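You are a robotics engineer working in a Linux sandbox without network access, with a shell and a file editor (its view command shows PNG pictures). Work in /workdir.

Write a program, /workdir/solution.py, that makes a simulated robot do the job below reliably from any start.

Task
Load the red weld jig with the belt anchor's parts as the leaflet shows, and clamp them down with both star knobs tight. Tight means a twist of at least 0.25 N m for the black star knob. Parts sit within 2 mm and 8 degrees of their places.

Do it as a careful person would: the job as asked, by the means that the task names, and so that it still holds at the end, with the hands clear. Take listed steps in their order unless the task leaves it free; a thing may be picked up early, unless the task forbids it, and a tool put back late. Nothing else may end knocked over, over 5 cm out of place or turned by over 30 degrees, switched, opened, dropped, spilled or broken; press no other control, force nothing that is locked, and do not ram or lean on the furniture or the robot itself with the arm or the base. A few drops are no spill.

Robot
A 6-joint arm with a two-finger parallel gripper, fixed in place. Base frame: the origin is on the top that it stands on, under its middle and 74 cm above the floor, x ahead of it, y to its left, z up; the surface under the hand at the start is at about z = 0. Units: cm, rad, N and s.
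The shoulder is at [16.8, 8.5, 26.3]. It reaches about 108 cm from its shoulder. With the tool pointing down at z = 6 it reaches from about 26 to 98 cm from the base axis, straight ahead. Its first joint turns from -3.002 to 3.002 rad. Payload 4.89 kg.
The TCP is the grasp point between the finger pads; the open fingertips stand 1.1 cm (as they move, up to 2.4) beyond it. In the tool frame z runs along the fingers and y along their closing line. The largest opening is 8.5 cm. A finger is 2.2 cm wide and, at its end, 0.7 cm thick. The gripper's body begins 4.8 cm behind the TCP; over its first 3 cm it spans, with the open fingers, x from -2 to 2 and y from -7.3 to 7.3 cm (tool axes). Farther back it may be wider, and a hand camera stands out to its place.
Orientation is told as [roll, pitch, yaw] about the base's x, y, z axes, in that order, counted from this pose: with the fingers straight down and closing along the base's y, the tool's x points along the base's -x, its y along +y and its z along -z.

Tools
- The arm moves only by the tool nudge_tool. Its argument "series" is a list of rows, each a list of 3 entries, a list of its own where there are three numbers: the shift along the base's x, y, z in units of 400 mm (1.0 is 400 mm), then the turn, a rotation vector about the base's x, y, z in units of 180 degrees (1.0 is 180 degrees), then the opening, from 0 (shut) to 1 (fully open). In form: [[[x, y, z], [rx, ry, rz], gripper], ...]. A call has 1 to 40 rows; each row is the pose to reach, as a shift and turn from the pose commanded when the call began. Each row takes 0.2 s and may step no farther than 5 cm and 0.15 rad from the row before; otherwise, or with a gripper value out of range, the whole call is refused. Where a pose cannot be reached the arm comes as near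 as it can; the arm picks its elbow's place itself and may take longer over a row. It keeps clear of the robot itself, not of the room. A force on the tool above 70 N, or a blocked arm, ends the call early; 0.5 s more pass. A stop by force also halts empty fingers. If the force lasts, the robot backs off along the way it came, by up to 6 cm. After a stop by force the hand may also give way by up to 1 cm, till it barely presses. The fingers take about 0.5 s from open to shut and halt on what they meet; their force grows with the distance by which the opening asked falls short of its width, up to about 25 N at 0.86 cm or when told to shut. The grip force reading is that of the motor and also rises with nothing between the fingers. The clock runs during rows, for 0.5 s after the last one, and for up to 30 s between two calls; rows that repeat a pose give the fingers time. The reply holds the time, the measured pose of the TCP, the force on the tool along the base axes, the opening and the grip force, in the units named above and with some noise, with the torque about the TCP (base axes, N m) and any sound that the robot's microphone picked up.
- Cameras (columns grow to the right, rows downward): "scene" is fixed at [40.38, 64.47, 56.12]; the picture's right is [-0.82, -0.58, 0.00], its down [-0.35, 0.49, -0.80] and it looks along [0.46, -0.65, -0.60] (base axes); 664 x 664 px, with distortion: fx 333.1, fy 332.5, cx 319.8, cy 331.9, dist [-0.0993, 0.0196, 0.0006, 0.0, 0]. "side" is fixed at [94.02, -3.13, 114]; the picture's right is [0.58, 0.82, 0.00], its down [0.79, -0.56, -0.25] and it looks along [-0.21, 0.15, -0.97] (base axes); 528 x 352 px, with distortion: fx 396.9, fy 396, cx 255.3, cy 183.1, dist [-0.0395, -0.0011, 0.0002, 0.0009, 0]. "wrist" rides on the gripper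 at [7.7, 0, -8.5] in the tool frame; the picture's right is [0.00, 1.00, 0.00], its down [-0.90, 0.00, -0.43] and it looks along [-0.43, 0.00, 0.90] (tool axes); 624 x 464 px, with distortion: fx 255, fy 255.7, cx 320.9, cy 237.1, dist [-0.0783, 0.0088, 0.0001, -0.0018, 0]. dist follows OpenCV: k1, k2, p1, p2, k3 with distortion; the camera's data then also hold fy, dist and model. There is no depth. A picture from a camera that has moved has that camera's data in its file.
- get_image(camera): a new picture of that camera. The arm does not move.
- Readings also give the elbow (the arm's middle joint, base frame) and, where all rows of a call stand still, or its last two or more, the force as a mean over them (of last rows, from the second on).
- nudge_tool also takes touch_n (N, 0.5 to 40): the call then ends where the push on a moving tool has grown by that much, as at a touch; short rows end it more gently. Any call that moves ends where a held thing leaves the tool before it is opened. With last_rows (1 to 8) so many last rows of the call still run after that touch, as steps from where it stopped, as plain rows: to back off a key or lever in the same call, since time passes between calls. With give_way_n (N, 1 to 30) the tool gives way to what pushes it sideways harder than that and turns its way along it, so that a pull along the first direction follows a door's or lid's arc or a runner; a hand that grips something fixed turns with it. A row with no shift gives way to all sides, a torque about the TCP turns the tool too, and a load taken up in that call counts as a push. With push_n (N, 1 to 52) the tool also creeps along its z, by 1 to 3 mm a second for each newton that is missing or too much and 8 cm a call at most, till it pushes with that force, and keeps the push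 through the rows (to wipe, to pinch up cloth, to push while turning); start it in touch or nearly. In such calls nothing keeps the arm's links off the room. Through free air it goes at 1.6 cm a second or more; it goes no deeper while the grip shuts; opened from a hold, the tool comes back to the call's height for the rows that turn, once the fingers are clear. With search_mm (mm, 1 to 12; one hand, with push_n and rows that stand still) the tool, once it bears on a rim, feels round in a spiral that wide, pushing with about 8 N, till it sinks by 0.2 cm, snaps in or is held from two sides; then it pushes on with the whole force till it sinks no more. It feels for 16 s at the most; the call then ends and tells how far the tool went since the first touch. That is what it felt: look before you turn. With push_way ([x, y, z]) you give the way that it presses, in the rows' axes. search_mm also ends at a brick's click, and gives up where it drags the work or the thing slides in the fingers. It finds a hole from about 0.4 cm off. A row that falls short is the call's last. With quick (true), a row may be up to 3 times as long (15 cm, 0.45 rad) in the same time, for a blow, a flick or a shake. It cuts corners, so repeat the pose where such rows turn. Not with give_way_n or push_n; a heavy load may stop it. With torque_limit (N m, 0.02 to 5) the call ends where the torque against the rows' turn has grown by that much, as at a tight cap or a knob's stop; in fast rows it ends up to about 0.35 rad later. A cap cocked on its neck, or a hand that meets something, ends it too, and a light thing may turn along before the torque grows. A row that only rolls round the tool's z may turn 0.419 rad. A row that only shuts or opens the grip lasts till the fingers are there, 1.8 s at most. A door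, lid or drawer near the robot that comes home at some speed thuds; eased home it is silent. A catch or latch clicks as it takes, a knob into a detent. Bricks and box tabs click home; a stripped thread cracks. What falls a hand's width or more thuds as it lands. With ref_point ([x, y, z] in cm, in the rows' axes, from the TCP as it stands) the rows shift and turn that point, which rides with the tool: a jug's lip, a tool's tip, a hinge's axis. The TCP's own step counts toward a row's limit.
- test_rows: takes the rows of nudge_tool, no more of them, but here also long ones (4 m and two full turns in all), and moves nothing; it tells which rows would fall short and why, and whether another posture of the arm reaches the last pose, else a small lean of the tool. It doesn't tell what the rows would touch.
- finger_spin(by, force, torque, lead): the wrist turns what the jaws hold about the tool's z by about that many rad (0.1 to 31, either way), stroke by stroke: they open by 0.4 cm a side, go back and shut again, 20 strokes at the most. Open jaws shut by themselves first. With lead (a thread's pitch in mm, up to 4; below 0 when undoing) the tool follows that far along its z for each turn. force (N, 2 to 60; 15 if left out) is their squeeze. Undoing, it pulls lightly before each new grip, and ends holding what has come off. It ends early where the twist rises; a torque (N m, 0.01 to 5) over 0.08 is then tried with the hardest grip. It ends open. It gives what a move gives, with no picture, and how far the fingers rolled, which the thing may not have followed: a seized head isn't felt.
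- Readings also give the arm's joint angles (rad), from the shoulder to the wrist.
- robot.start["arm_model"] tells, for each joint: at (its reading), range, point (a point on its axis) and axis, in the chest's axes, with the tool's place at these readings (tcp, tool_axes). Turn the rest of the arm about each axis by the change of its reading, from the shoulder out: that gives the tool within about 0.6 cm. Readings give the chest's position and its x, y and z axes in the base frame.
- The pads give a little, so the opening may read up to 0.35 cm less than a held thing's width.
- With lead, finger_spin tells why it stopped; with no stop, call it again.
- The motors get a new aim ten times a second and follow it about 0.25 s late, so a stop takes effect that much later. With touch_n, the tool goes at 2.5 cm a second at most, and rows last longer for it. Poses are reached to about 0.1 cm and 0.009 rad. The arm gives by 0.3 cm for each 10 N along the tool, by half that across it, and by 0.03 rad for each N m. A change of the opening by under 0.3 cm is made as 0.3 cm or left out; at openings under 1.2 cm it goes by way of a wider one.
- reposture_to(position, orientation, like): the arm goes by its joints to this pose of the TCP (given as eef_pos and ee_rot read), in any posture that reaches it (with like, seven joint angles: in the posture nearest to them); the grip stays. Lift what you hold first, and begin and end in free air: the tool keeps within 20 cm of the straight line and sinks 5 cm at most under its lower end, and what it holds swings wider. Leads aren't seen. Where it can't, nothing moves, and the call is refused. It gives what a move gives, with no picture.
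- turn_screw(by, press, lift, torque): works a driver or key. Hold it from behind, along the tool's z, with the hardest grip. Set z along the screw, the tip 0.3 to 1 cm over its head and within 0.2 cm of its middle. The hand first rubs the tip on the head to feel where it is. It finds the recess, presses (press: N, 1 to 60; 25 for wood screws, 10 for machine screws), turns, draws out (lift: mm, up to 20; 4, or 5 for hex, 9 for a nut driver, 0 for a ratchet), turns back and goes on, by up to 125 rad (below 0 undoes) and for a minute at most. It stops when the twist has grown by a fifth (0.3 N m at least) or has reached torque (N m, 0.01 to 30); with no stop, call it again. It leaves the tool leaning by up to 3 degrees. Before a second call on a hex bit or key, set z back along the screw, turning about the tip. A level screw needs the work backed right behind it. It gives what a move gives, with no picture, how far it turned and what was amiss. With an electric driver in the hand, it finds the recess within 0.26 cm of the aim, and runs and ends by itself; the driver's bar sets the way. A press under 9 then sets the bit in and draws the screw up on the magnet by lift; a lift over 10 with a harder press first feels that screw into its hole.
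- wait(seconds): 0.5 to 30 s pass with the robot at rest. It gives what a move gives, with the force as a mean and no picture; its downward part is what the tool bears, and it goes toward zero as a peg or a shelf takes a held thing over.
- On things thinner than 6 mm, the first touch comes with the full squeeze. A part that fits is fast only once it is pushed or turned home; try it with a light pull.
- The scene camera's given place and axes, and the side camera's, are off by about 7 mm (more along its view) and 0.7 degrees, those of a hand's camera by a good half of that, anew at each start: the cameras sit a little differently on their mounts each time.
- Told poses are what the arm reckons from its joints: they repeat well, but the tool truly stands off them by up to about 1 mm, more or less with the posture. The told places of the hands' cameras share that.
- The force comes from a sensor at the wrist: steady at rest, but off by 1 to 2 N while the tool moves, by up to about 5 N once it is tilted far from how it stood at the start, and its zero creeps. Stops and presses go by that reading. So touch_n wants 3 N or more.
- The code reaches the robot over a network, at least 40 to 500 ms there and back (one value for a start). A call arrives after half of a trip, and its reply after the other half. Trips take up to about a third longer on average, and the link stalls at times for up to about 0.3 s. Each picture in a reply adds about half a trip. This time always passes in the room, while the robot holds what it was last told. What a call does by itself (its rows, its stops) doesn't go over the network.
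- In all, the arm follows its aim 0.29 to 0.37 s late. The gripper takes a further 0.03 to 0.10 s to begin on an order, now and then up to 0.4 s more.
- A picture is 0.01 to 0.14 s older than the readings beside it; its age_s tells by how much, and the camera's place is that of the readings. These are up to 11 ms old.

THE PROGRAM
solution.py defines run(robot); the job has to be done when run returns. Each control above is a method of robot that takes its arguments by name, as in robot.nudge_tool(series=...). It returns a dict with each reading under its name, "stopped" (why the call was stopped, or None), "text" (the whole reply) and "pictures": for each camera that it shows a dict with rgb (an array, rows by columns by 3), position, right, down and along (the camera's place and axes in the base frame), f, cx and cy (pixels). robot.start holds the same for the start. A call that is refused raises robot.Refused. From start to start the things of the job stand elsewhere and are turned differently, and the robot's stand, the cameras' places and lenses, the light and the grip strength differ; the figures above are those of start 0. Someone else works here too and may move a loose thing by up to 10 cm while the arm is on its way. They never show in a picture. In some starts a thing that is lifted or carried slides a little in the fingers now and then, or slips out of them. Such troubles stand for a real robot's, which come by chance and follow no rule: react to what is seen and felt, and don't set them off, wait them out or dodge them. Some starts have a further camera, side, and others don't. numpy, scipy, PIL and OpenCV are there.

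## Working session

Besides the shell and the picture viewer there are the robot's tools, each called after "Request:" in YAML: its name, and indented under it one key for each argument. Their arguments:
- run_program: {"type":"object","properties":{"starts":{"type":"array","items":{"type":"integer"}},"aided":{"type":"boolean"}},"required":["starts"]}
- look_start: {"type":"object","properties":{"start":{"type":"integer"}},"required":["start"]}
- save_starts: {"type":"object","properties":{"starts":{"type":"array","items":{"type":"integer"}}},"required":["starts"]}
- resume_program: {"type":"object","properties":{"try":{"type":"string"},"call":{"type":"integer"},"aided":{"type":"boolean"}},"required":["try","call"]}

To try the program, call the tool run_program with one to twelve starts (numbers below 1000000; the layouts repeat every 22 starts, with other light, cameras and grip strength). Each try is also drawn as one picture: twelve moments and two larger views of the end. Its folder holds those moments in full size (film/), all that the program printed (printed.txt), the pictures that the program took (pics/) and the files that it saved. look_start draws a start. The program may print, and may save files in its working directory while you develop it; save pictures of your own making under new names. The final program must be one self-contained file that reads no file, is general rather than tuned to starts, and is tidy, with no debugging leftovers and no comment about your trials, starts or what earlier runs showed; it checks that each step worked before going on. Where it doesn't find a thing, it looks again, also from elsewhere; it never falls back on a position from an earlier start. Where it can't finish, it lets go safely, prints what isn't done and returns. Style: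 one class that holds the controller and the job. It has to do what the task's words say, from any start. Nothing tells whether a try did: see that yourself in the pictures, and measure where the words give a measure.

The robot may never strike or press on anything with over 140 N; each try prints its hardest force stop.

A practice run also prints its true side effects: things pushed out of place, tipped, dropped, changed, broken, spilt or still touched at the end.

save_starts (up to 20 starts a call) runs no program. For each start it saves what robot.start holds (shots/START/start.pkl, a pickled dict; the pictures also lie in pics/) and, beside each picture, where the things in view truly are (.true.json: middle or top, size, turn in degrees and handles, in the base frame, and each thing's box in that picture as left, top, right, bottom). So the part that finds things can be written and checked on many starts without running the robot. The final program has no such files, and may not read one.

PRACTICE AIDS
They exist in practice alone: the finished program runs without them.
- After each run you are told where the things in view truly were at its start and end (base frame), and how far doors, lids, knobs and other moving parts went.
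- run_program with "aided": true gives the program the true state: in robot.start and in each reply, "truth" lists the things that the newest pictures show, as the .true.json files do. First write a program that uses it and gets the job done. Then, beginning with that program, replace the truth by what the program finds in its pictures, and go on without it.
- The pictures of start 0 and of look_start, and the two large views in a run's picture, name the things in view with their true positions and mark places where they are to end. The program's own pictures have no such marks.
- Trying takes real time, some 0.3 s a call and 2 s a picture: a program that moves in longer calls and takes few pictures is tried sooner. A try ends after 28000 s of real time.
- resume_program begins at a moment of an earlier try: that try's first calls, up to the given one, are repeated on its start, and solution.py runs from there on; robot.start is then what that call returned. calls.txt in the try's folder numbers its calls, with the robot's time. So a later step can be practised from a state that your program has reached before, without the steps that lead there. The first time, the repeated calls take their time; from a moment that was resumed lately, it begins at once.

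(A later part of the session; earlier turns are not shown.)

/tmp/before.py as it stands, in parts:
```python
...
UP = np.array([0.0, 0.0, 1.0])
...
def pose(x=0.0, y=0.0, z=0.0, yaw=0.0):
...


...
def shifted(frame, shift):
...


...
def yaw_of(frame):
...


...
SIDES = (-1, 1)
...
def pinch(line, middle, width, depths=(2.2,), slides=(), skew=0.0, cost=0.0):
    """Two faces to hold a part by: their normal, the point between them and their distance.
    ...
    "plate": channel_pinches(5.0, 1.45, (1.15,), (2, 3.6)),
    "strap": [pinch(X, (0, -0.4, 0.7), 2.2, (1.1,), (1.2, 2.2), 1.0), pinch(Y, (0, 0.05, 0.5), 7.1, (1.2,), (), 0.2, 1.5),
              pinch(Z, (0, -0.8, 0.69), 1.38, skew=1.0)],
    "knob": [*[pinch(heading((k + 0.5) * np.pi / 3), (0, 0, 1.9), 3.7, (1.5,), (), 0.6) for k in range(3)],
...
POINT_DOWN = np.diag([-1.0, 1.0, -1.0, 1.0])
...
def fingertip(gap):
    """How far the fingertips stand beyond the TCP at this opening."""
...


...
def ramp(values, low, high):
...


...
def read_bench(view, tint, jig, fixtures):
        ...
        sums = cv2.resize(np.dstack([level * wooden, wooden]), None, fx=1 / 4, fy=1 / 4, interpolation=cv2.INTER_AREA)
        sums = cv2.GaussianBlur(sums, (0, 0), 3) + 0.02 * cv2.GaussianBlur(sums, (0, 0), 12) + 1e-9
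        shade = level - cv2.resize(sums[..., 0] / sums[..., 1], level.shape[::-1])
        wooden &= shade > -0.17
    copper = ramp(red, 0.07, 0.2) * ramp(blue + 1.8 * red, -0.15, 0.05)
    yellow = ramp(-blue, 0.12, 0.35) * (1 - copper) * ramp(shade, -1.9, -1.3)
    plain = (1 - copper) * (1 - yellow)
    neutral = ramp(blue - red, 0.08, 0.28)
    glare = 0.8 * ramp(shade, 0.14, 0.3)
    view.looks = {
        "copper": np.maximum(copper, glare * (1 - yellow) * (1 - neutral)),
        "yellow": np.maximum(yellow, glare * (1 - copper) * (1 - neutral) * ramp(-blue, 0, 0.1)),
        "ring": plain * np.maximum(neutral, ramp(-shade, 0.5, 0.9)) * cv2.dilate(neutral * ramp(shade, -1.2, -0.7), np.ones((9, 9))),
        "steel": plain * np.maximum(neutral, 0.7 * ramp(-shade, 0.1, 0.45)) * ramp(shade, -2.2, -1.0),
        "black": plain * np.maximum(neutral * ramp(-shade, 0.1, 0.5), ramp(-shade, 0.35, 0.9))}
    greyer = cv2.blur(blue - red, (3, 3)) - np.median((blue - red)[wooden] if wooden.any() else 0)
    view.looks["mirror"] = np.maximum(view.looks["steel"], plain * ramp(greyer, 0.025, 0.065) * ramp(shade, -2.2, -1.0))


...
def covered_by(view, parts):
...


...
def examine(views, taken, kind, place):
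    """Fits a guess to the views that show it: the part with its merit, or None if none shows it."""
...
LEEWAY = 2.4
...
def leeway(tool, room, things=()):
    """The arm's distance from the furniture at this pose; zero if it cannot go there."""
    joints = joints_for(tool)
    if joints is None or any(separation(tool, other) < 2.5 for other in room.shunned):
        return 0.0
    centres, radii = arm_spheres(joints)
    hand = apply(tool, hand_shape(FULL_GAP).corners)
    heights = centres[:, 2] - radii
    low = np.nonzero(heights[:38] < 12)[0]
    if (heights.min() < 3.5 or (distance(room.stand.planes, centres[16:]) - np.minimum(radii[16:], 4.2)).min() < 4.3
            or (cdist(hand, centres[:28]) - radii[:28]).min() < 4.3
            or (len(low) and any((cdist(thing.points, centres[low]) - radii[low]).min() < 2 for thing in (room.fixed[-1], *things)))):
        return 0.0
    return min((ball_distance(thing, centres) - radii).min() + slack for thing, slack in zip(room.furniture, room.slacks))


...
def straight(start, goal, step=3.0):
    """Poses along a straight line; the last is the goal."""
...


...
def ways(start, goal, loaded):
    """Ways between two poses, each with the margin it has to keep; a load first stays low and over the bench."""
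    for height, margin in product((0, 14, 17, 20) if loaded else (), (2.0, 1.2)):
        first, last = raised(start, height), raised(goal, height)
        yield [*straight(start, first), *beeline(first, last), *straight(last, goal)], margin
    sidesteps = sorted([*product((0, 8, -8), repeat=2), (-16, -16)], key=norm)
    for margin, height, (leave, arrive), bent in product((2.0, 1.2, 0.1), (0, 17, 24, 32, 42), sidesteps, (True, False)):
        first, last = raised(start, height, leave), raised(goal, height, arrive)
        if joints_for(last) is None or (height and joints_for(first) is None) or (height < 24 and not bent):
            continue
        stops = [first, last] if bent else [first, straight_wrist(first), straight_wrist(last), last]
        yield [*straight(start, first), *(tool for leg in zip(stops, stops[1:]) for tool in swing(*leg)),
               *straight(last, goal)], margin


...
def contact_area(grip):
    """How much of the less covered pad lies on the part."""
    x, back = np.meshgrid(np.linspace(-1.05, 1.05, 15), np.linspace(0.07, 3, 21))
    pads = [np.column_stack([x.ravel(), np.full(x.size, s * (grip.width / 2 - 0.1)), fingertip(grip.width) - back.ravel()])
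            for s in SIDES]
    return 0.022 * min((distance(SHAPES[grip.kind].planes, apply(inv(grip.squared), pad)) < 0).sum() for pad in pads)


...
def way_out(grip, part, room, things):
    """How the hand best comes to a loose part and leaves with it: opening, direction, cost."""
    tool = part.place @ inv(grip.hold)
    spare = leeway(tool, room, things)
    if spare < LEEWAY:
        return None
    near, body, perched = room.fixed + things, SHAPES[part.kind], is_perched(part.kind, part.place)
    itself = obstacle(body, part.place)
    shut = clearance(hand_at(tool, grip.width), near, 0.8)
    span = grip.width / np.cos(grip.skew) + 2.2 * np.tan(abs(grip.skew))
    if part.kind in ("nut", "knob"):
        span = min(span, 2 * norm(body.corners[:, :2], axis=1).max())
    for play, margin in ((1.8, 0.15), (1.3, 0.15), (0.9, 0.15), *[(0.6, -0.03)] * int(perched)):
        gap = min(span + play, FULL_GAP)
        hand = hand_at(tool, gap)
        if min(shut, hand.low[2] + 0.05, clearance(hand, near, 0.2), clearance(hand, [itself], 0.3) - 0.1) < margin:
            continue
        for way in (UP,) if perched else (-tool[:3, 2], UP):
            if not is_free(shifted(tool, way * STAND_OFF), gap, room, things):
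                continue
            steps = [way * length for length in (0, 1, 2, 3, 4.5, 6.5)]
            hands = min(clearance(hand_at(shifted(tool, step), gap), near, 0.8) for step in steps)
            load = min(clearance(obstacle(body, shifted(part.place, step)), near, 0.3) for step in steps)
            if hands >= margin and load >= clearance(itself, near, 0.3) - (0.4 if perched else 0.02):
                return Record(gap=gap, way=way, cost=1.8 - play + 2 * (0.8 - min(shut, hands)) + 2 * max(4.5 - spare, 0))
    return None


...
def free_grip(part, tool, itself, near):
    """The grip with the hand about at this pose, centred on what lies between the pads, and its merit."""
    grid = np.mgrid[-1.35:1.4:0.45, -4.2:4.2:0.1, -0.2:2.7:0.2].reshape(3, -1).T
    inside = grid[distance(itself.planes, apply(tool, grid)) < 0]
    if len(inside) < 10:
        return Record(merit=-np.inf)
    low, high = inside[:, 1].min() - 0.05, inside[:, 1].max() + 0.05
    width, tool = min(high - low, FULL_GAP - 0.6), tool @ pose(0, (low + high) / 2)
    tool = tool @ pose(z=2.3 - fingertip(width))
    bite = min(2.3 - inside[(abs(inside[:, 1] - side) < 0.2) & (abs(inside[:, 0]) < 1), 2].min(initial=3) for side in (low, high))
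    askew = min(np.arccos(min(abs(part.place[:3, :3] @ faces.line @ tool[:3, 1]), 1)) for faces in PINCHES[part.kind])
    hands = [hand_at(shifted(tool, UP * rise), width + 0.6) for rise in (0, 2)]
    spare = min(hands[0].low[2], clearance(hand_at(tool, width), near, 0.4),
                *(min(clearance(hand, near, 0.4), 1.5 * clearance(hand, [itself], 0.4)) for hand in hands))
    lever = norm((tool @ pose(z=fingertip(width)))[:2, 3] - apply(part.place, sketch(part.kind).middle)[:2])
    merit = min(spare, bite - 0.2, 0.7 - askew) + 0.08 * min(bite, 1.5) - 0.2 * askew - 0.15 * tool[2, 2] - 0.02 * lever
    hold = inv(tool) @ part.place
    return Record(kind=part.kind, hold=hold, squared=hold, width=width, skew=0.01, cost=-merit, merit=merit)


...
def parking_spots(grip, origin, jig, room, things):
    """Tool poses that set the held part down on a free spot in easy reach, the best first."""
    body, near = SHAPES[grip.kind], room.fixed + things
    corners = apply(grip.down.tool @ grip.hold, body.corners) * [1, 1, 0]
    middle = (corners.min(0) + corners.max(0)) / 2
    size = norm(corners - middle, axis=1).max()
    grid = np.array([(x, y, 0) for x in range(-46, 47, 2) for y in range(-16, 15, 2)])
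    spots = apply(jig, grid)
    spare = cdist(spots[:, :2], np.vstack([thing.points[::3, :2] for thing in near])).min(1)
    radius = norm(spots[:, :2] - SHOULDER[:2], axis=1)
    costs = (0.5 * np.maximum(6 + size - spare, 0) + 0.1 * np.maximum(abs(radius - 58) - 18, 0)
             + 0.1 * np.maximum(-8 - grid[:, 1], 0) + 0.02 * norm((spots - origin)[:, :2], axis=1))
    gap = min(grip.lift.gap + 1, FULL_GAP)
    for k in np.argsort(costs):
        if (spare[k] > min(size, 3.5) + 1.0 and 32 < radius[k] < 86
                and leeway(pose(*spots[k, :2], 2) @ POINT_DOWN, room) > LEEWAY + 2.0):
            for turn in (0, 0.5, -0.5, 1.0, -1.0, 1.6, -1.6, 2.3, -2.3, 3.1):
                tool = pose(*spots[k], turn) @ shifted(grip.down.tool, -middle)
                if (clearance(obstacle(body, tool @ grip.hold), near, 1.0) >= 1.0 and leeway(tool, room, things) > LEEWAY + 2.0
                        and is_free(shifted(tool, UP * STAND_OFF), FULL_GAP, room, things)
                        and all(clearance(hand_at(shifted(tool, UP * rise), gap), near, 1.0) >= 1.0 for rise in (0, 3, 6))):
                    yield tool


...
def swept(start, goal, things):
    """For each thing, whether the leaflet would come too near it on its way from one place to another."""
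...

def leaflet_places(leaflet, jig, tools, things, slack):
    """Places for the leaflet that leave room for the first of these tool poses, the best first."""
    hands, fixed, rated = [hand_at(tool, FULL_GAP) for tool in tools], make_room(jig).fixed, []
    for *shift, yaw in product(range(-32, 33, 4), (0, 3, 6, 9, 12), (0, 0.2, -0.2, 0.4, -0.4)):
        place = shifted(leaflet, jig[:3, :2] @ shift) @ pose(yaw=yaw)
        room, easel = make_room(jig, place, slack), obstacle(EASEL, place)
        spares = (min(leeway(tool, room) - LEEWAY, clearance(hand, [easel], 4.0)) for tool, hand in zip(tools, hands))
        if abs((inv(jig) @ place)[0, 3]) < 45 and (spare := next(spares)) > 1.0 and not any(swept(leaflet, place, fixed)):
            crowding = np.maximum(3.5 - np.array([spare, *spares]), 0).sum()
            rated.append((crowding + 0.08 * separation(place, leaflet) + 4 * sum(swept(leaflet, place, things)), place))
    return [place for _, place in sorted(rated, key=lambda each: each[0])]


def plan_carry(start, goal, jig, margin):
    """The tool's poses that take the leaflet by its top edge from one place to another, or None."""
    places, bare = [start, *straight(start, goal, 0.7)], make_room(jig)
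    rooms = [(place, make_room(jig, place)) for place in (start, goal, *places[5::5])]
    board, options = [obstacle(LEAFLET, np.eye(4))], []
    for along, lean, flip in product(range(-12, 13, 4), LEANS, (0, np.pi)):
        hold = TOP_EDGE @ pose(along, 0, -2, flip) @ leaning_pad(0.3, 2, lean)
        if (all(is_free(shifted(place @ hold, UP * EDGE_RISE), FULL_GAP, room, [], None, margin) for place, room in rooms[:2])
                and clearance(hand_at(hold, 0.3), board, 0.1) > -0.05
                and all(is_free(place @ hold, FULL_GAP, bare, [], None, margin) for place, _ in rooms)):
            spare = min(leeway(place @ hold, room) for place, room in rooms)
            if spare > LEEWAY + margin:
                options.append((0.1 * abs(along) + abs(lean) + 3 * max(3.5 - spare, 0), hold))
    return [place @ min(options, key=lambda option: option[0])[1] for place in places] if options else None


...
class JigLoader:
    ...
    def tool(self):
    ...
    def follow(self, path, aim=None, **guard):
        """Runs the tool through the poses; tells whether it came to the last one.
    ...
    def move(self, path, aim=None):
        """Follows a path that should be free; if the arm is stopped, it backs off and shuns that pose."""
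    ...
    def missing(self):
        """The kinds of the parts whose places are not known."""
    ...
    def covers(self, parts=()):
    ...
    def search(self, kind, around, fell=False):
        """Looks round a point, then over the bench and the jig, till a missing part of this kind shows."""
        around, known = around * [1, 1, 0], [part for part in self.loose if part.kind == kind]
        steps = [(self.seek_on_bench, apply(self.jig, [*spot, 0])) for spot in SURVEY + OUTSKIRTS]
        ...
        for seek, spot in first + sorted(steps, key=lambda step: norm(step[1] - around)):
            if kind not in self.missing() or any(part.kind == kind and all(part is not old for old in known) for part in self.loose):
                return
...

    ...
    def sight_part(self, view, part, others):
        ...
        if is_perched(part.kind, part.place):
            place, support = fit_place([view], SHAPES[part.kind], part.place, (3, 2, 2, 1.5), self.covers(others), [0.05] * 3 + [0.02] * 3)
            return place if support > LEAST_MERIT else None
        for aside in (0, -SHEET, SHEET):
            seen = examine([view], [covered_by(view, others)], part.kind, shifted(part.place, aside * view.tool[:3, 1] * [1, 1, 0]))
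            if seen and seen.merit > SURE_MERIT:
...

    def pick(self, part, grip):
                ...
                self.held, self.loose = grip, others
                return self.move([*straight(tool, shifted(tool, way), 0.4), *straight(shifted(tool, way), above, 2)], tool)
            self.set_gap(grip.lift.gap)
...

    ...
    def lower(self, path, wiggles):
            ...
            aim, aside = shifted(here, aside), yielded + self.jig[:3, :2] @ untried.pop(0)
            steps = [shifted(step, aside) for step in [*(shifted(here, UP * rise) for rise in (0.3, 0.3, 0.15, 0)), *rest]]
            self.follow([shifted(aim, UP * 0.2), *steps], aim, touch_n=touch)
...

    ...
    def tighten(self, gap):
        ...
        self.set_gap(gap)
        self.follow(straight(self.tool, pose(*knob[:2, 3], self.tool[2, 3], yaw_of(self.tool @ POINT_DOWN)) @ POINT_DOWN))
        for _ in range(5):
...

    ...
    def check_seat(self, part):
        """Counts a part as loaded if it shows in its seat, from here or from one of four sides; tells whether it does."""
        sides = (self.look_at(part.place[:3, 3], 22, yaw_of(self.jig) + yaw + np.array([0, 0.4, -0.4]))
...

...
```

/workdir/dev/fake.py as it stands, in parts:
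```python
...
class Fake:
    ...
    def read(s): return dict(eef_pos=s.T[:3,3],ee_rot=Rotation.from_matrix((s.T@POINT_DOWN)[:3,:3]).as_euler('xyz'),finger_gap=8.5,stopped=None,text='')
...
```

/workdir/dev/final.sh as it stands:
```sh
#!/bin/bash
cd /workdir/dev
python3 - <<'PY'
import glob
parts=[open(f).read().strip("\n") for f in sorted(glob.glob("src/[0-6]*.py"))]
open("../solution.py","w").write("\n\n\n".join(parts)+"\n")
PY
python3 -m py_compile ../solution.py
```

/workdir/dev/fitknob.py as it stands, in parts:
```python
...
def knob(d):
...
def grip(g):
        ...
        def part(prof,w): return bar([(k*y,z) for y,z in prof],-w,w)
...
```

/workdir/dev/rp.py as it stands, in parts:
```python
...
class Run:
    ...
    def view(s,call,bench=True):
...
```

```bash
cd /workdir/dev; python3 - <<'EOF'
import glob
R=[
('''(1.2, 2.2), 1.0), pinch(Y, (0, 0.05, 0.5), 7.1, (1.2,), (), 0.2, 1.5),
              pinch(Z, (0, -0.8, 0.69), 1.38, skew=1.0)],''',
 '''(1.2, 2.2), 1.0),
              pinch(Y, (0, 0.05, 0.5), 7.1, (1.2,), (), 0.2, 1.5), pinch(Z, (0, -0.8, 0.69), 1.38, skew=1.0)],'''),
('''    glare = 0.8 * ramp(shade, 0.14, 0.3)
''','''    glare = 0.8 * ramp(shade, 0.14, 0.3)
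    near_bright = cv2.dilate(neutral * ramp(shade, -1.2, -0.7), np.ones((9, 9)))
'''),
(''' * cv2.dilate(neutral * ramp(shade, -1.2, -0.7), np.ones((9, 9))),''',''' * near_bright,'''),
('''            or (len(low) and any((cdist(thing.points, centres[low]) - radii[low]).min() < 2 for thing in (room.fixed[-1], *things)))):''',
 '''            or (len(low) and any((cdist(thing.points, centres[low]) - radii[low]).min() < 2
                                 for thing in (room.fixed[-1], *things)))):'''),
('''.min() + slack for thing, slack in zip(room.furniture, room.slacks))''','''.min() + slack
               for thing, slack in zip(room.furniture, room.slacks))'''),
('''    for margin, height, (leave, arrive), bent in product((2.0, 1.2, 0.1), (0, 17, 24, 32, 42), sidesteps, (True, False)):''',
 '''    margins, heights = (2.0, 1.2, 0.1), (0, 17, 24, 32, 42)
    for margin, height, (leave, arrive), bent in product(margins, heights, sidesteps, (True, False)):'''),
('''    pads = [np.column_stack([x.ravel(), np.full(x.size, s * (grip.width / 2 - 0.1)), fingertip(grip.width) - back.ravel()])
            for s in SIDES]''',
 '''    z = fingertip(grip.width) - back.ravel()
    pads = [np.column_stack([x.ravel(), np.full(x.size, s * (grip.width / 2 - 0.1)), z]) for s in SIDES]'''),
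('''                return Record(gap=gap, way=way, cost=1.8 - play + 2 * (0.8 - min(shut, hands)) + 2 * max(4.5 - spare, 0))''',
 '''                cost = 1.8 - play + 2 * (0.8 - min(shut, hands)) + 2 * max(4.5 - spare, 0)
                return Record(gap=gap, way=way, cost=cost)'''),
('''.min(initial=3) for side in (low, high))''','''.min(initial=3)
               for side in (low, high))'''),
('''near, 1.0) >= 1.0 and leeway(tool, room, things) > LEEWAY + 2.0
''','''near, 1.0) >= 1.0
                        and leeway(tool, room, things) > LEEWAY + 2.0
'''),
('''near, 1.0) >= 1.0 for rise in (0, 3, 6))):''','''near, 1.0) >= 1.0
                                for rise in (0, 3, 6))):'''),
('''        if abs((inv(jig) @ place)[0, 3]) < 45 and (spare := next(spares)) > 1.0 and not any(swept(leaflet, place, fixed)):''',
 '''        if (abs((inv(jig) @ place)[0, 3]) < 45 and (spare := next(spares)) > 1.0
                and not any(swept(leaflet, place, fixed))):'''),
('''[], None, margin) for place, room in rooms[:2])''','''[], None, margin)
                for place, room in rooms[:2])'''),
('''            if kind not in self.missing() or any(part.kind == kind and all(part is not old for old in known) for part in self.loose):''',
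 '''            fresh = [part for part in self.loose if part.kind == kind and all(part is not old for old in known)]
            if fresh or kind not in self.missing():'''),
('''(3, 2, 2, 1.5), self.covers(others), [0.05] * 3 + [0.02] * 3)''','''(3, 2, 2, 1.5), self.covers(others),
                                       [0.05] * 3 + [0.02] * 3)'''),
('''            seen = examine([view], [covered_by(view, others)], part.kind, shifted(part.place, aside * view.tool[:3, 1] * [1, 1, 0]))''',
 '''            guess = shifted(part.place, aside * view.tool[:3, 1] * [1, 1, 0])
            seen = examine([view], [covered_by(view, others)], part.kind, guess)'''),
('''                return self.move([*straight(tool, shifted(tool, way), 0.4), *straight(shifted(tool, way), above, 2)], tool)''',
 '''                clear = shifted(tool, way)
                return self.move([*straight(tool, clear, 0.4), *straight(clear, above, 2)], tool)'''),
('''            steps = [shifted(step, aside) for step in [*(shifted(here, UP * rise) for rise in (0.3, 0.3, 0.15, 0)), *rest]]''',
 '''            hop = [shifted(here, UP * rise) for rise in (0.3, 0.3, 0.15, 0)]
            steps = [shifted(step, aside) for step in hop + rest]'''),
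('''        self.follow(straight(self.tool, pose(*knob[:2, 3], self.tool[2, 3], yaw_of(self.tool @ POINT_DOWN)) @ POINT_DOWN))''',
 '''        centred = pose(*knob[:2, 3], self.tool[2, 3], yaw_of(self.tool @ POINT_DOWN)) @ POINT_DOWN
        self.follow(straight(self.tool, centred))'''),
('''"""Counts a part as loaded if it shows in its seat, from here or from one of four sides; tells whether it does."""''',
 '''"""Counts a part as loaded if it shows in its seat, from here or from a side; tells whether it does."""'''),
]
files={f:open(f).read() for f in glob.glob('src/[0-6]*.py')}
for a,b in R:
    hit=[f for f,s in files.items() if a in s]
    assert len(hit)==1 and files[hit[0]].count(a)==1,(a,hit)
    files[hit[0]]=files[hit[0]].replace(a,b)
for f,s in files.items(): open(f,'w').write(s)
EOF
./final.sh; cd ..; awk 'length>120{print FNR": "$0}' solution.py; diff /tmp/before.py solution.py | grep -c '^[<>]'; sed -n 1,20p solution.py; tail -5 solution.py
```

```text
58
"""Loads the red weld jig with the belt anchor's parts and clamps them down with the star knobs."""
from contextlib import suppress
from functools import lru_cache
from itertools import compress, islice, product
from types import SimpleNamespace as Record

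import cv2
import numpy as np
from numpy.linalg import inv, norm
from scipy.spatial.distance import cdist
from scipy.spatial.transform import Rotation

UP = np.array([0.0, 0.0, 1.0])


# ----------------------------------------------------------------------------------------------
# Poses and solids (cm, rad; a pose is a 4 x 4 matrix)
# ----------------------------------------------------------------------------------------------

def pose(x=0.0, y=0.0, z=0.0, yaw=0.0):
            print(f"Not cleared up, as {trouble}.")


def run(robot):
    JigLoader(robot).work()
```

Request:
run_program:
  starts: [133,134,135,136,137,138,139,140,141,142,143,144]

```text
start 133: the program ran to its end; ended at 1027 s after 336 calls; force stops 0; side effects: none; picture: runs/044_start133/film.png
truly, at the start (base frame, cm): long channel middle [63.4, 1.5, 1.4], turned 40.0 degrees; deep doubler middle [21.4, 7.0, 2.1], turned -25.0 degrees; shallow closing plate middle [62.9, 45.1, 0.7], turned -97.0 degrees; copper backing block middle [31.0, 12.4, 0.7], turned -119.0 degrees; black bulkhead middle [50.0, -12.3, 2.0], turned -117.0 degrees; gold angle bracket middle [31.1, -3.1, 2.0], turned -13.0 degrees; crush tube middle [19.0, -4.5, 2.0], turned -116.0 degrees; square weld nut middle [33.1, -12.6, 0.5], turned 132.0 degrees; square weld nut middle [45.5, -23.0, 0.5], turned -168.0 degrees; yellow strap clamp middle [22.7, -19.6, 0.7], turned -176.0 degrees; copper backing block middle [69.2, 36.6, 0.7], turned 57.0 degrees; black bulkhead middle [43.1, 25.0, 2.0], turned 44.0 degrees; gold angle bracket middle [79.8, 36.4, 2.0], turned 168.0 degrees; crush tube middle [78.0, 22.8, 2.0], turned -153.0 degrees; square weld nut middle [71.0, 23.4, 0.5], turned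 -104.0 degrees; square weld nut middle [49.7, 35.3, 0.5], turned -108.0 degrees
truly, at the end (base frame, cm): long channel middle [49.9, 13.8, 4.5], turned 45.0 degrees; deep doubler middle [49.9, 13.8, 5.4], turned 45.0 degrees; shallow closing plate middle [49.9, 13.8, 8.3], turned -135.0 degrees; copper backing block middle [43.2, 7.2, 2.3], turned -135.0 degrees; black bulkhead middle [55.3, 19.2, 5.3], turned 135.0 degrees; gold angle bracket middle [41.3, 12.5, 5.0], turned -135.0 degrees; square weld nut middle [41.9, 5.9, 3.8], turned 135.0 degrees; square weld nut middle [51.0, 22.6, 3.7], turned -135.0 degrees; yellow strap clamp middle [60.3, 16.5, 6.5], turned 45.0 degrees; copper backing block middle [56.5, 20.5, 2.3], turned 46.0 degrees; black bulkhead middle [44.5, 8.4, 5.3], turned -45.0 degrees; gold angle bracket middle [51.2, 22.3, 5.0], turned -135.0 degrees; crush tube middle [48.0, 11.9, 5.6], turned -113.0 degrees; square weld nut middle [57.8, 21.8, 3.8], turned -45.0 degrees; square weld nut middle [41.1, 12.7, 3.7], turned -45.0 degrees; yellow strap clamp middle [47.0, 3.4, 6.5], turned 45.0 degrees

start 134: the program ran to its end; ended at 1223 s after 412 calls; force stops 0; side effects: none; picture: runs/044_start134/film.png
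truly, at the start (base frame, cm): long channel middle [76.1, -17.6, 1.4], turned 132.0 degrees; deep doubler middle [76.3, -48.8, 2.1], turned -105.0 degrees; shallow closing plate middle [26.0, -13.8, 0.8], turned -82.0 degrees; copper backing block middle [96.3, -38.3, 0.7], turned -111.0 degrees; black bulkhead middle [82.1, -62.7, 2.0], turned -28.0 degrees; gold angle bracket middle [99.6, -47.3, 2.0], turned 30.0 degrees; crush tube middle [57.9, -40.0, 2.0], turned 1.0 degrees; square weld nut middle [86.9, -52.7, 0.5], turned 145.0 degrees; square weld nut middle [67.1, -46.9, 0.5], turned -139.0 degrees; yellow strap clamp middle [85.2, -37.0, 0.7], turned -8.0 degrees; copper backing block middle [51.6, -0.5, 0.7], turned -143.0 degrees; black bulkhead middle [41.4, -16.8, 2.0], turned -113.0 degrees; gold angle bracket middle [33.9, -2.3, 2.0], turned -77.0 degrees; crush tube middle [40.6, -6.8, 2.0], turned -8.0 degrees; square weld nut middle [54.5, -36.5, 0.5], turned -150.0 degrees; square weld nut middle [44.9, -10.2, 0.5], turned 52.0 degrees
truly, at the end (base frame, cm): long channel middle [60.5, -24.3, 4.5], turned -45.0 degrees; deep doubler middle [60.5, -24.3, 5.5], turned 135.0 degrees; shallow closing plate middle [60.5, -24.4, 8.3], turned -45.0 degrees; copper backing block middle [53.8, -17.8, 2.3], turned 135.0 degrees; black bulkhead middle [55.2, -19.0, 5.3], turned -135.0 degrees; gold angle bracket middle [51.9, -22.9, 5.0], turned -45.0 degrees; crush tube middle [62.3, -26.3, 5.6], turned -139.0 degrees; square weld nut middle [51.7, -23.3, 3.7], turned 45.0 degrees; square weld nut middle [61.6, -33.2, 3.7], turned -135.0 degrees; yellow strap clamp middle [70.9, -27.2, 6.5], turned 135.0 degrees; copper backing block middle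 [67.1, -31.0, 2.3], turned 135.0 degrees; black bulkhead middle [65.9, -29.7, 5.3], turned 45.0 degrees; gold angle bracket middle [61.9, -32.9, 5.0], turned -45.0 degrees; crush tube middle [58.6, -22.6, 5.6], turned 95.0 degrees; square weld nut middle [68.4, -32.3, 3.8], turned -135.0 degrees; square weld nut middle [52.5, -16.5, 3.8], turned 135.0 degrees

start 135: the program ran to its end; ended at 1087 s after 351 calls; force stops 0; side effects: none; picture: runs/044_start135/film.png
truly, at the start (base frame, cm): long channel middle [77.4, 14.5, 1.4], turned -133.0 degrees; deep doubler middle [47.6, -2.8, 2.1], turned -18.0 degrees; shallow closing plate middle [70.9, 39.9, 0.7], turned 147.0 degrees; copper backing block middle [40.1, 8.2, 0.7], turned -86.0 degrees; black bulkhead middle [45.3, 19.6, 2.0], turned -155.0 degrees; gold angle bracket middle [29.1, 8.8, 2.0], turned -64.0 degrees; crush tube middle [55.0, 31.5, 2.0], turned -161.0 degrees; square weld nut middle [36.1, -4.2, 0.4], turned 62.0 degrees; square weld nut middle [46.4, 12.7, 0.4], turned -33.0 degrees; yellow strap clamp middle [57.2, -11.8, 0.7], turned -141.0 degrees; copper backing block middle [84.2, 40.8, 0.7], turned 133.0 degrees; black bulkhead middle [96.0, 32.6, 2.0], turned -17.0 degrees; gold angle bracket middle [93.5, 42.4, 2.0], turned -60.0 degrees; crush tube middle [82.2, 7.7, 2.0], turned 69.0 degrees; square weld nut middle [102.3, 42.1, 0.4], turned 55.0 degrees; square weld nut middle [59.8, 34.7, 0.4], turned 55.0 degrees
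truly, at the end (base frame, cm): long channel middle [64.0, 20.8, 4.4], turned 45.0 degrees; deep doubler middle [64.1, 20.9, 5.4], turned 45.0 degrees; shallow closing plate middle [64.1, 20.8, 8.3], turned 45.0 degrees; copper backing block middle [57.4, 14.2, 2.3], turned 45.0 degrees; black bulkhead middle [58.7, 15.5, 5.3], turned -45.0 degrees; gold angle bracket middle [55.5, 19.5, 5.0], turned -135.0 degrees; crush tube middle [62.2, 19.1, 5.6], turned -113.0 degrees; square weld nut middle [55.3, 19.8, 3.7], turned 45.0 degrees; square weld nut middle [56.1, 13.0, 3.8], turned -135.0 degrees; yellow strap clamp middle [61.2, 10.4, 6.5], turned 45.0 degrees; copper backing block middle [70.7, 27.6, 2.3], turned 45.0 degrees; black bulkhead middle [69.4, 26.2, 5.3], turned 135.0 degrees; gold angle bracket middle [65.5, 29.4, 5.0], turned -135.0 degrees; crush tube middle [65.9, 22.7, 5.6], turned 114.0 degrees; square weld nut middle [65.2, 29.7, 3.7], turned 45.0 degrees; square weld nut middle [72.0, 28.9, 3.8], turned 45.0 degrees

start 136: the program ran to its end; ended at 1260 s after 408 calls; force stops 0; side effects: none; picture: runs/044_start136/film.png
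truly, at the start (base frame, cm): long channel middle [74.1, -16.4, 1.4], turned 138.0 degrees; deep doubler middle [99.7, -45.7, 2.1], turned 94.0 degrees; shallow closing plate middle [24.5, -21.6, 0.8], turned 38.0 degrees; copper backing block middle [93.1, -33.0, 0.7], turned 31.0 degrees; black bulkhead middle [72.6, -47.1, 2.0], turned -120.0 degrees; gold angle bracket middle [79.8, -54.8, 2.0], turned -49.0 degrees; crush tube middle [77.3, -9.7, 2.0], turned -5.0 degrees; square weld nut middle [68.6, -43.5, 0.5], turned -98.0 degrees; square weld nut middle [73.4, -59.7, 0.5], turned -141.0 degrees; yellow strap clamp middle [80.8, -38.3, 0.7], turned -116.0 degrees; copper backing block middle [54.7, 8.1, 0.7], turned -47.0 degrees; black bulkhead middle [44.8, -3.0, 2.0], turned 148.0 degrees; gold angle bracket middle [39.3, -10.4, 2.0], turned -141.0 degrees; crush tube middle [36.4, 11.0, 2.0], turned 150.0 degrees; square weld nut middle [29.4, -4.7, 0.5], turned 25.0 degrees; square weld nut middle [42.6, -16.6, 0.5], turned -88.0 degrees
truly, at the end (base frame, cm): long channel middle [60.5, -24.4, 4.5], turned -45.0 degrees; deep doubler middle [60.5, -24.3, 5.4], turned -45.0 degrees; shallow closing plate middle [60.5, -24.3, 8.4], turned -45.0 degrees; copper backing block middle [67.1, -31.0, 2.3], turned 135.0 degrees; black bulkhead middle [65.9, -29.7, 5.3], turned 45.0 degrees; gold angle bracket middle [51.9, -23.0, 5.0], turned -45.0 degrees; crush tube middle [62.3, -26.2, 5.6], turned 131.0 degrees; square weld nut middle [68.4, -32.3, 3.8], turned -45.0 degrees; square weld nut middle [61.7, -33.2, 3.7], turned -45.0 degrees; yellow strap clamp middle [70.9, -27.2, 6.5], turned 135.0 degrees; copper backing block middle [53.8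, -17.7, 2.3], turned -45.0 degrees; black bulkhead middle [55.2, -19.0, 5.3], turned -135.0 degrees; gold angle bracket middle [61.8, -32.9, 5.0], turned -45.0 degrees; crush tube middle [58.7, -22.5, 5.6], turned -67.0 degrees; square weld nut middle [51.8, -23.3, 3.7], turned 135.0 degrees; square weld nut middle [52.5, -16.5, 3.8], turned 135.0 degrees

start 137: the program ran to its end; ended at 1213 s after 367 calls; force stops 0; side effects: none; picture: runs/044_start137/film.png
truly, at the start (base frame, cm): long channel middle [75.9, -15.8, 1.4], turned 132.0 degrees; deep doubler middle [73.4, -45.6, 2.1], turned -91.0 degrees; shallow closing plate middle [39.3, -15.6, 0.8], turned 29.0 degrees; copper backing block middle [90.9, -33.8, 0.7], turned 127.0 degrees; black bulkhead middle [69.5, -61.2, 2.0], turned -22.0 degrees; gold angle bracket middle [86.7, -40.4, 2.0], turned 112.0 degrees; crush tube middle [91.7, -50.5, 2.0], turned 33.0 degrees; square weld nut middle [80.6, -30.6, 0.5], turned 167.0 degrees; square weld nut middle [81.8, -35.2, 0.5], turned -35.0 degrees; yellow strap clamp middle [101.1, -44.2, 0.7], turned 113.0 degrees; copper backing block middle [31.5, -10.9, 0.7], turned 46.0 degrees; black bulkhead middle [38.5, 4.0, 2.0], turned 168.0 degrees; gold angle bracket middle [44.0, -27.1, 2.0], turned -106.0 degrees; crush tube middle [47.1, 2.1, 2.0], turned 160.0 degrees; square weld nut middle [41.6, 17.7, 0.5], turned -93.0 degrees; square weld nut middle [52.3, 12.2, 0.5], turned -27.0 degrees
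truly, at the end (base frame, cm): long channel middle [60.5, -24.3, 4.5], turned -45.0 degrees; deep doubler middle [60.5, -24.3, 5.5], turned 135.0 degrees; shallow closing plate middle [60.5, -24.4, 8.4], turned -45.0 degrees; copper backing block middle [67.1, -31.1, 2.3], turned -45.0 degrees; black bulkhead middle [55.1, -18.9, 5.3], turned -135.0 degrees; gold angle bracket middle [52.0, -23.0, 5.0], turned -45.0 degrees; crush tube middle [58.7, -22.5, 5.6], turned 114.0 degrees; square weld nut middle [61.6, -33.1, 3.7], turned -135.0 degrees; square weld nut middle [68.4, -32.3, 3.8], turned 45.0 degrees; yellow strap clamp middle [57.7, -13.8, 6.5], turned 135.0 degrees; copper backing block middle [53.8, -17.7, 2.3], turned 135.0 degrees; black bulkhead middle [65.9, -29.7, 5.3], turned 45.0 degrees; gold angle bracket middle [61.8, -32.9, 5.0], turned -45.0 degrees; crush tube middle [62.3, -26.2, 5.6], turned -68.0 degrees; square weld nut middle [51.7, -23.2, 3.7], turned 45.0 degrees; square weld nut middle [52.5, -16.4, 3.8], turned 45.0 degrees

start 138: the simulator could not run this start; take another

start 139: the program ran to its end; ended at 1046 s after 341 calls; force stops 0; side effects: none; picture: runs/044_start139/film.png
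truly, at the start (base frame, cm): long channel middle [67.6, 13.7, 1.4], turned 42.0 degrees; deep doubler middle [23.0, -0.8, 2.1], turned 148.0 degrees; shallow closing plate middle [60.5, 65.8, 0.8], turned 36.0 degrees; copper backing block middle [30.1, -10.4, 0.7], turned -139.0 degrees; black bulkhead middle [43.1, -12.6, 2.0], turned -40.0 degrees; gold angle bracket middle [34.4, -0.1, 2.0], turned -25.0 degrees; crush tube middle [51.9, 3.3, 2.0], turned -179.0 degrees; square weld nut middle [36.8, 18.4, 0.5], turned -69.0 degrees; square weld nut middle [47.1, -3.3, 0.5], turned -135.0 degrees; yellow strap clamp middle [45.4, 8.4, 0.7], turned 48.0 degrees; copper backing block middle [72.7, 43.3, 0.7], turned -2.0 degrees; black bulkhead middle [87.2, 31.4, 2.0], turned -47.0 degrees; gold angle bracket middle [82.5, 38.4, 2.0], turned 125.0 degrees; crush tube middle [62.5, 56.3, 2.0], turned 132.0 degrees; square weld nut middle [80.6, 26.5, 0.5], turned 104.0 degrees; square weld nut middle [70.5, 25.2, 0.5], turned -51.0 degrees
truly, at the end (base frame, cm): long channel middle [57.0, 27.9, 4.5], turned 45.0 degrees; deep doubler middle [57.0, 27.8, 5.5], turned -135.0 degrees; shallow closing plate middle [56.9, 27.9, 8.4], turned 45.0 degrees; copper backing block middle [63.6, 34.5, 2.3], turned -135.0 degrees; black bulkhead middle [51.6, 22.5, 5.3], turned -45.0 degrees; gold angle bracket middle [58.3, 36.5, 5.0], turned -135.0 degrees; crush tube middle [55.1, 26.1, 5.6], turned -132.0 degrees; square weld nut middle [48.9, 20.0, 3.8], turned -45.0 degrees; square weld nut middle [48.1, 26.9, 3.7], turned -135.0 degrees; yellow strap clamp middle [54.1, 17.4, 6.5], turned 45.0 degrees; copper backing block middle [50.3, 21.2, 2.3], turned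 -135.0 degrees; black bulkhead middle [62.3, 33.3, 5.3], turned 135.0 degrees; gold angle bracket middle [48.4, 26.5, 5.0], turned -135.0 degrees; crush tube middle [58.8, 29.8, 5.6], turned -179.0 degrees; square weld nut middle [64.8, 35.9, 3.8], turned 135.0 degrees; square weld nut middle [58.0, 36.8, 3.7], turned -45.0 degrees

start 140: the program ran to its end; ended at 1528 s after 499 calls; force stops 0; side effects: none; picture: runs/044_start140/film.png
truly, at the start (base frame, cm): long channel middle [47.7, -55.9, 1.4], turned 87.0 degrees; deep doubler middle [18.2, -77.0, 2.1], turned -146.0 degrees; shallow closing plate middle [24.8, -32.9, 0.8], turned 90.0 degrees; copper backing block middle [18.1, -97.1, 0.7], turned 152.0 degrees; black bulkhead middle [26.7, -94.8, 2.0], turned 69.0 degrees; gold angle bracket middle [37.1, -79.3, 2.0], turned 88.0 degrees; crush tube middle [38.8, -86.6, 2.0], turned 39.0 degrees; square weld nut middle [17.1, -63.8, 0.5], turned 32.0 degrees; square weld nut middle [41.7, -58.4, 0.5], turned 76.0 degrees; yellow strap clamp middle [35.1, -97.9, 0.7], turned 120.0 degrees; copper backing block middle [32.4, -31.8, 0.7], turned 58.0 degrees; black bulkhead middle [26.3, -20.7, 2.0], turned 49.0 degrees; gold angle bracket middle [39.7, -13.3, 2.0], turned -20.0 degrees; crush tube middle [15.1, -36.1, 2.0], turned -68.0 degrees; square weld nut middle [19.4, -41.6, 0.5], turned -22.0 degrees; square weld nut middle [32.2, -11.5, 0.5], turned 171.0 degrees
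truly, at the end (base frame, cm): long channel middle [30.6, -55.0, 4.5], turned -90.0 degrees; deep doubler middle [30.6, -55.0, 5.5], turned 90.0 degrees; shallow closing plate middle [30.6, -55.0, 8.3], turned 90.0 degrees; copper backing block middle [30.5, -45.6, 2.3], turned 90.0 degrees; black bulkhead middle [30.6, -62.6, 5.3], turned 1.0 degrees; gold angle bracket middle [25.5, -48.0, 5.0], turned -90.0 degrees; crush tube middle [30.5, -52.4, 5.6], turned 132.0 degrees; square weld nut middle [30.5, -66.1, 3.8], turned 1.0 degrees; square weld nut middle [25.1, -61.9, 3.7], turned 180.0 degrees; yellow strap clamp middle [35.9, -45.6, 6.5], turned 90.0 degrees; copper backing block middle [30.6, -64.4, 2.3], turned -90.0 degrees; black bulkhead middle [30.6, -47.4, 5.3], turned 180.0 degrees; gold angle bracket middle [25.5, -62.0, 5.0], turned -90.0 degrees; crush tube middle [30.5, -57.6, 5.6], turned -123.0 degrees; square weld nut middle [30.6, -43.8, 3.8], turned -1.0 degrees; square weld nut middle [25.2, -47.9, 3.7], turned 180.0 degrees

start 141: the program ran to its end; ended at 1150 s after 372 calls; force stops 0; side effects: none; picture: runs/044_start141/film.png
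truly, at the start (base frame, cm): long channel middle [64.2, -42.2, 1.4], turned 7.0 degrees; deep doubler middle [37.9, -14.7, 2.1], turned -17.0 degrees; shallow closing plate middle [86.0, -19.2, 0.8], turned -106.0 degrees; copper backing block middle [20.9, -16.0, 0.7], turned -132.0 degrees; black bulkhead middle [40.8, -31.9, 2.0], turned -147.0 degrees; gold angle bracket middle [33.2, -26.7, 2.0], turned 42.0 degrees; crush tube middle [44.9, -44.8, 2.0], turned -168.0 degrees; square weld nut middle [47.6, -12.7, 0.5], turned -15.0 degrees; square weld nut middle [22.5, -23.7, 0.5], turned -112.0 degrees; yellow strap clamp middle [22.5, -37.2, 0.7], turned -172.0 degrees; copper backing block middle [61.1, -12.4, 0.7], turned -3.0 degrees; black bulkhead middle [93.4, -37.5, 2.0], turned -22.0 degrees; gold angle bracket middle [100.3, -21.6, 2.0], turned -53.0 degrees; crush tube middle [70.8, -11.6, 2.0], turned -20.0 degrees; square weld nut middle [90.1, -46.9, 0.5], turned 157.0 degrees; square weld nut middle [92.6, -22.3, 0.5], turned 61.0 degrees
truly, at the end (base frame, cm): long channel middle [60.0, -25.5, 4.5], turned 0.0 degrees; deep doubler middle [60.0, -25.6, 5.5], turned 0.0 degrees; shallow closing plate middle [60.0, -25.6, 8.4], turned -180.0 degrees; copper backing block middle [69.4, -25.5, 2.3], turned 0.0 degrees; black bulkhead middle [52.4, -25.5, 5.3], turned -90.0 degrees; gold angle bracket middle [53.0, -20.5, 5.0], turned 180.0 degrees; crush tube middle [57.4, -25.5, 5.6], turned -156.0 degrees; square weld nut middle [48.8, -25.5, 3.8], turned 180.0 degrees; square weld nut middle [53.0, -20.1, 3.7], turned 0.0 degrees; yellow strap clamp middle [50.6, -30.9, 6.5], turned 0.0 degrees; copper backing block middle [50.6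, -25.5, 2.3], turned 180.0 degrees; black bulkhead middle [67.6, -25.5, 5.3], turned 90.0 degrees; gold angle bracket middle [67.0, -20.5, 5.0], turned -180.0 degrees; crush tube middle [62.6, -25.5, 5.6], turned -66.0 degrees; square weld nut middle [67.0, -20.1, 3.7], turned 89.0 degrees; square weld nut middle [71.2, -25.5, 3.8], turned 0.0 degrees

start 142: the program ran to its end; ended at 1253 s after 391 calls; force stops 0; side effects: none; picture: runs/044_start142/film.png
truly, at the start (base frame, cm): long channel middle [74.8, 8.2, 1.4], turned 41.0 degrees; deep doubler middle [42.6, 8.5, 2.1], turned -33.0 degrees; shallow closing plate middle [71.6, 42.0, 0.8], turned 26.0 degrees; copper backing block middle [51.0, -11.8, 0.7], turned 52.0 degrees; black bulkhead middle [59.8, -4.5, 2.0], turned 48.0 degrees; gold angle bracket middle [24.0, -9.0, 2.0], turned 176.0 degrees; crush tube middle [40.2, 2.4, 2.0], turned 132.0 degrees; square weld nut middle [53.6, -3.3, 0.5], turned -42.0 degrees; square weld nut middle [41.4, -1.8, 0.5], turned 23.0 degrees; yellow strap clamp middle [48.7, -20.0, 0.7], turned -132.0 degrees; copper backing block middle [78.0, 64.7, 0.7], turned 83.0 degrees; black bulkhead middle [85.4, 35.9, 2.0], turned -56.0 degrees; gold angle bracket middle [84.3, 47.1, 2.0], turned -111.0 degrees; crush tube middle [51.1, 27.9, 2.0], turned -74.0 degrees; square weld nut middle [76.3, 33.2, 0.5], turned -180.0 degrees; square weld nut middle [62.1, 56.0, 0.5], turned -27.0 degrees
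truly, at the end (base frame, cm): long channel middle [60.5, 17.3, 4.5], turned 45.0 degrees; deep doubler middle [60.5, 17.3, 5.5], turned -135.0 degrees; shallow closing plate middle [60.5, 17.3, 8.3], turned 45.0 degrees; copper backing block middle [53.8, 10.6, 2.3], turned -135.0 degrees; black bulkhead middle [55.2, 11.9, 5.3], turned -45.0 degrees; gold angle bracket middle [61.9, 25.8, 5.0], turned -135.0 degrees; crush tube middle [62.3, 19.1, 5.6], turned 175.0 degrees; square weld nut middle [52.5, 9.4, 3.8], turned -45.0 degrees; square weld nut middle [51.7, 16.2, 3.7], turned 45.0 degrees; yellow strap clamp middle [57.7, 6.8, 6.5], turned 45.0 degrees; copper backing block middle [67.1, 23.9, 2.3], turned -135.0 degrees; black bulkhead middle [65.9, 22.7, 5.3], turned 135.0 degrees; gold angle bracket middle [52.0, 15.9, 5.0], turned -135.0 degrees; crush tube middle [58.6, 15.4, 5.6], turned 159.0 degrees; square weld nut middle [68.4, 25.3, 3.8], turned -135.0 degrees; square weld nut middle [61.6, 26.1, 3.7], turned 45.0 degrees

start 143: the simulator could not run this start; take another

start 144: the program ran to its end; ended at 1223 s after 408 calls; force stops 0; side effects: none; picture: runs/044_start144/film.png
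truly, at the start (base frame, cm): long channel middle [71.9, 11.3, 1.4], turned 48.0 degrees; deep doubler middle [43.6, 24.4, 2.1], turned 49.0 degrees; shallow closing plate middle [76.2, 71.5, 0.7], turned -22.0 degrees; copper backing block middle [27.2, 18.0, 0.7], turned -108.0 degrees; black bulkhead middle [56.0, -1.5, 2.0], turned 43.0 degrees; gold angle bracket middle [36.2, 5.5, 2.0], turned 91.0 degrees; crush tube middle [31.6, -6.0, 2.0], turned -16.0 degrees; square weld nut middle [47.7, 1.9, 0.5], turned -144.0 degrees; square weld nut middle [60.7, -4.1, 0.5], turned -91.0 degrees; yellow strap clamp middle [40.1, -13.2, 0.7], turned 76.0 degrees; copper backing block middle [52.0, 33.2, 0.7], turned 33.0 degrees; black bulkhead middle [79.9, 44.7, 2.0], turned 31.0 degrees; gold angle bracket middle [72.9, 49.5, 2.0], turned -15.0 degrees; crush tube middle [59.4, 41.7, 2.0], turned -170.0 degrees; square weld nut middle [82.2, 54.9, 0.5], turned -139.0 degrees; square weld nut middle [88.6, 39.5, 0.5], turned -11.0 degrees
truly, at the end (base frame, cm): long channel middle [60.5, 24.4, 4.5], turned 45.0 degrees; deep doubler middle [60.5, 24.3, 5.4], turned 45.0 degrees; shallow closing plate middle [60.4, 24.3, 8.4], turned -135.0 degrees; copper backing block middle [67.1, 31.0, 2.3], turned -135.0 degrees; black bulkhead middle [55.1, 19.0, 5.3], turned -45.0 degrees; gold angle bracket middle [51.9, 23.0, 5.0], turned -136.0 degrees; crush tube middle [62.3, 26.3, 5.6], turned 176.0 degrees; square weld nut middle [52.5, 16.5, 3.8], turned -135.0 degrees; square weld nut middle [51.7, 23.4, 3.7], turned -45.0 degrees; yellow strap clamp middle [57.6, 14.0, 6.5], turned 45.0 degrees; copper backing block middle [53.8, 17.7, 2.3], turned -135.0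 degrees; black bulkhead middle [65.9, 29.7, 5.3], turned 135.0 degrees; gold angle bracket middle [61.8, 32.9, 5.0], turned -135.0 degrees; crush tube middle [58.6, 22.6, 5.6], turned -128.0 degrees; square weld nut middle [61.6, 33.2, 3.7], turned -45.0 degrees; square weld nut middle [68.4, 32.4, 3.8], turned 45.0 degrees
```

```bash
cd /workdir/runs; ls -d 044_*; for d in 044_*; do echo "== $d: printed $(wc -c < $d/printed.txt 2>/dev/null) bytes; $(ls $d | tr '\n' ' ')"; cat $d/printed.txt 2>/dev/null | head -5; done; tail -8 044_start133/calls.txt; ls 044_start133/film
```

```text
044_start133
044_start134
044_start135
044_start136
044_start137
044_start139
044_start140
044_start141
044_start142
044_start144
== 044_start133: printed 0 bytes; calls.txt film film.png pics printed.txt solution.py 
== 044_start134: printed 0 bytes; calls.txt film film.png pics printed.txt solution.py 
== 044_start135: printed 0 bytes; calls.txt film film.png pics printed.txt solution.py 
== 044_start136: printed 0 bytes; calls.txt film film.png pics printed.txt solution.py 
== 044_start137: printed 0 bytes; calls.txt film film.png pics printed.txt solution.py 
== 044_start139: printed 0 bytes; calls.txt film film.png pics printed.txt solution.py 
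== 044_start140: printed 0 bytes; calls.txt film film.png pics printed.txt solution.py 
== 044_start141: printed 0 bytes; calls.txt film film.png pics printed.txt solution.py 
== 044_start142: printed 0 bytes; calls.txt film film.png pics printed.txt solution.py 
== 044_start144: printed 0 bytes; calls.txt film film.png pics printed.txt solution.py 
329 923.9 s finger_spin
330 986.4 s finger_spin
331 1021.3 s finger_spin
332 1022.4 s nudge_tool
333 1024.4 s nudge_tool
334 1024.5 s get_image
335 1027.0 s nudge_tool
336 1027.1 s get_image
00_0s.png
01_25s.png
02_74s.png
03_104s.png
04_152s.png
05_197s.png
06_286s.png
07_360s.png
08_503s.png
09_658s.png
10_924s.png
11_1027s.png
```

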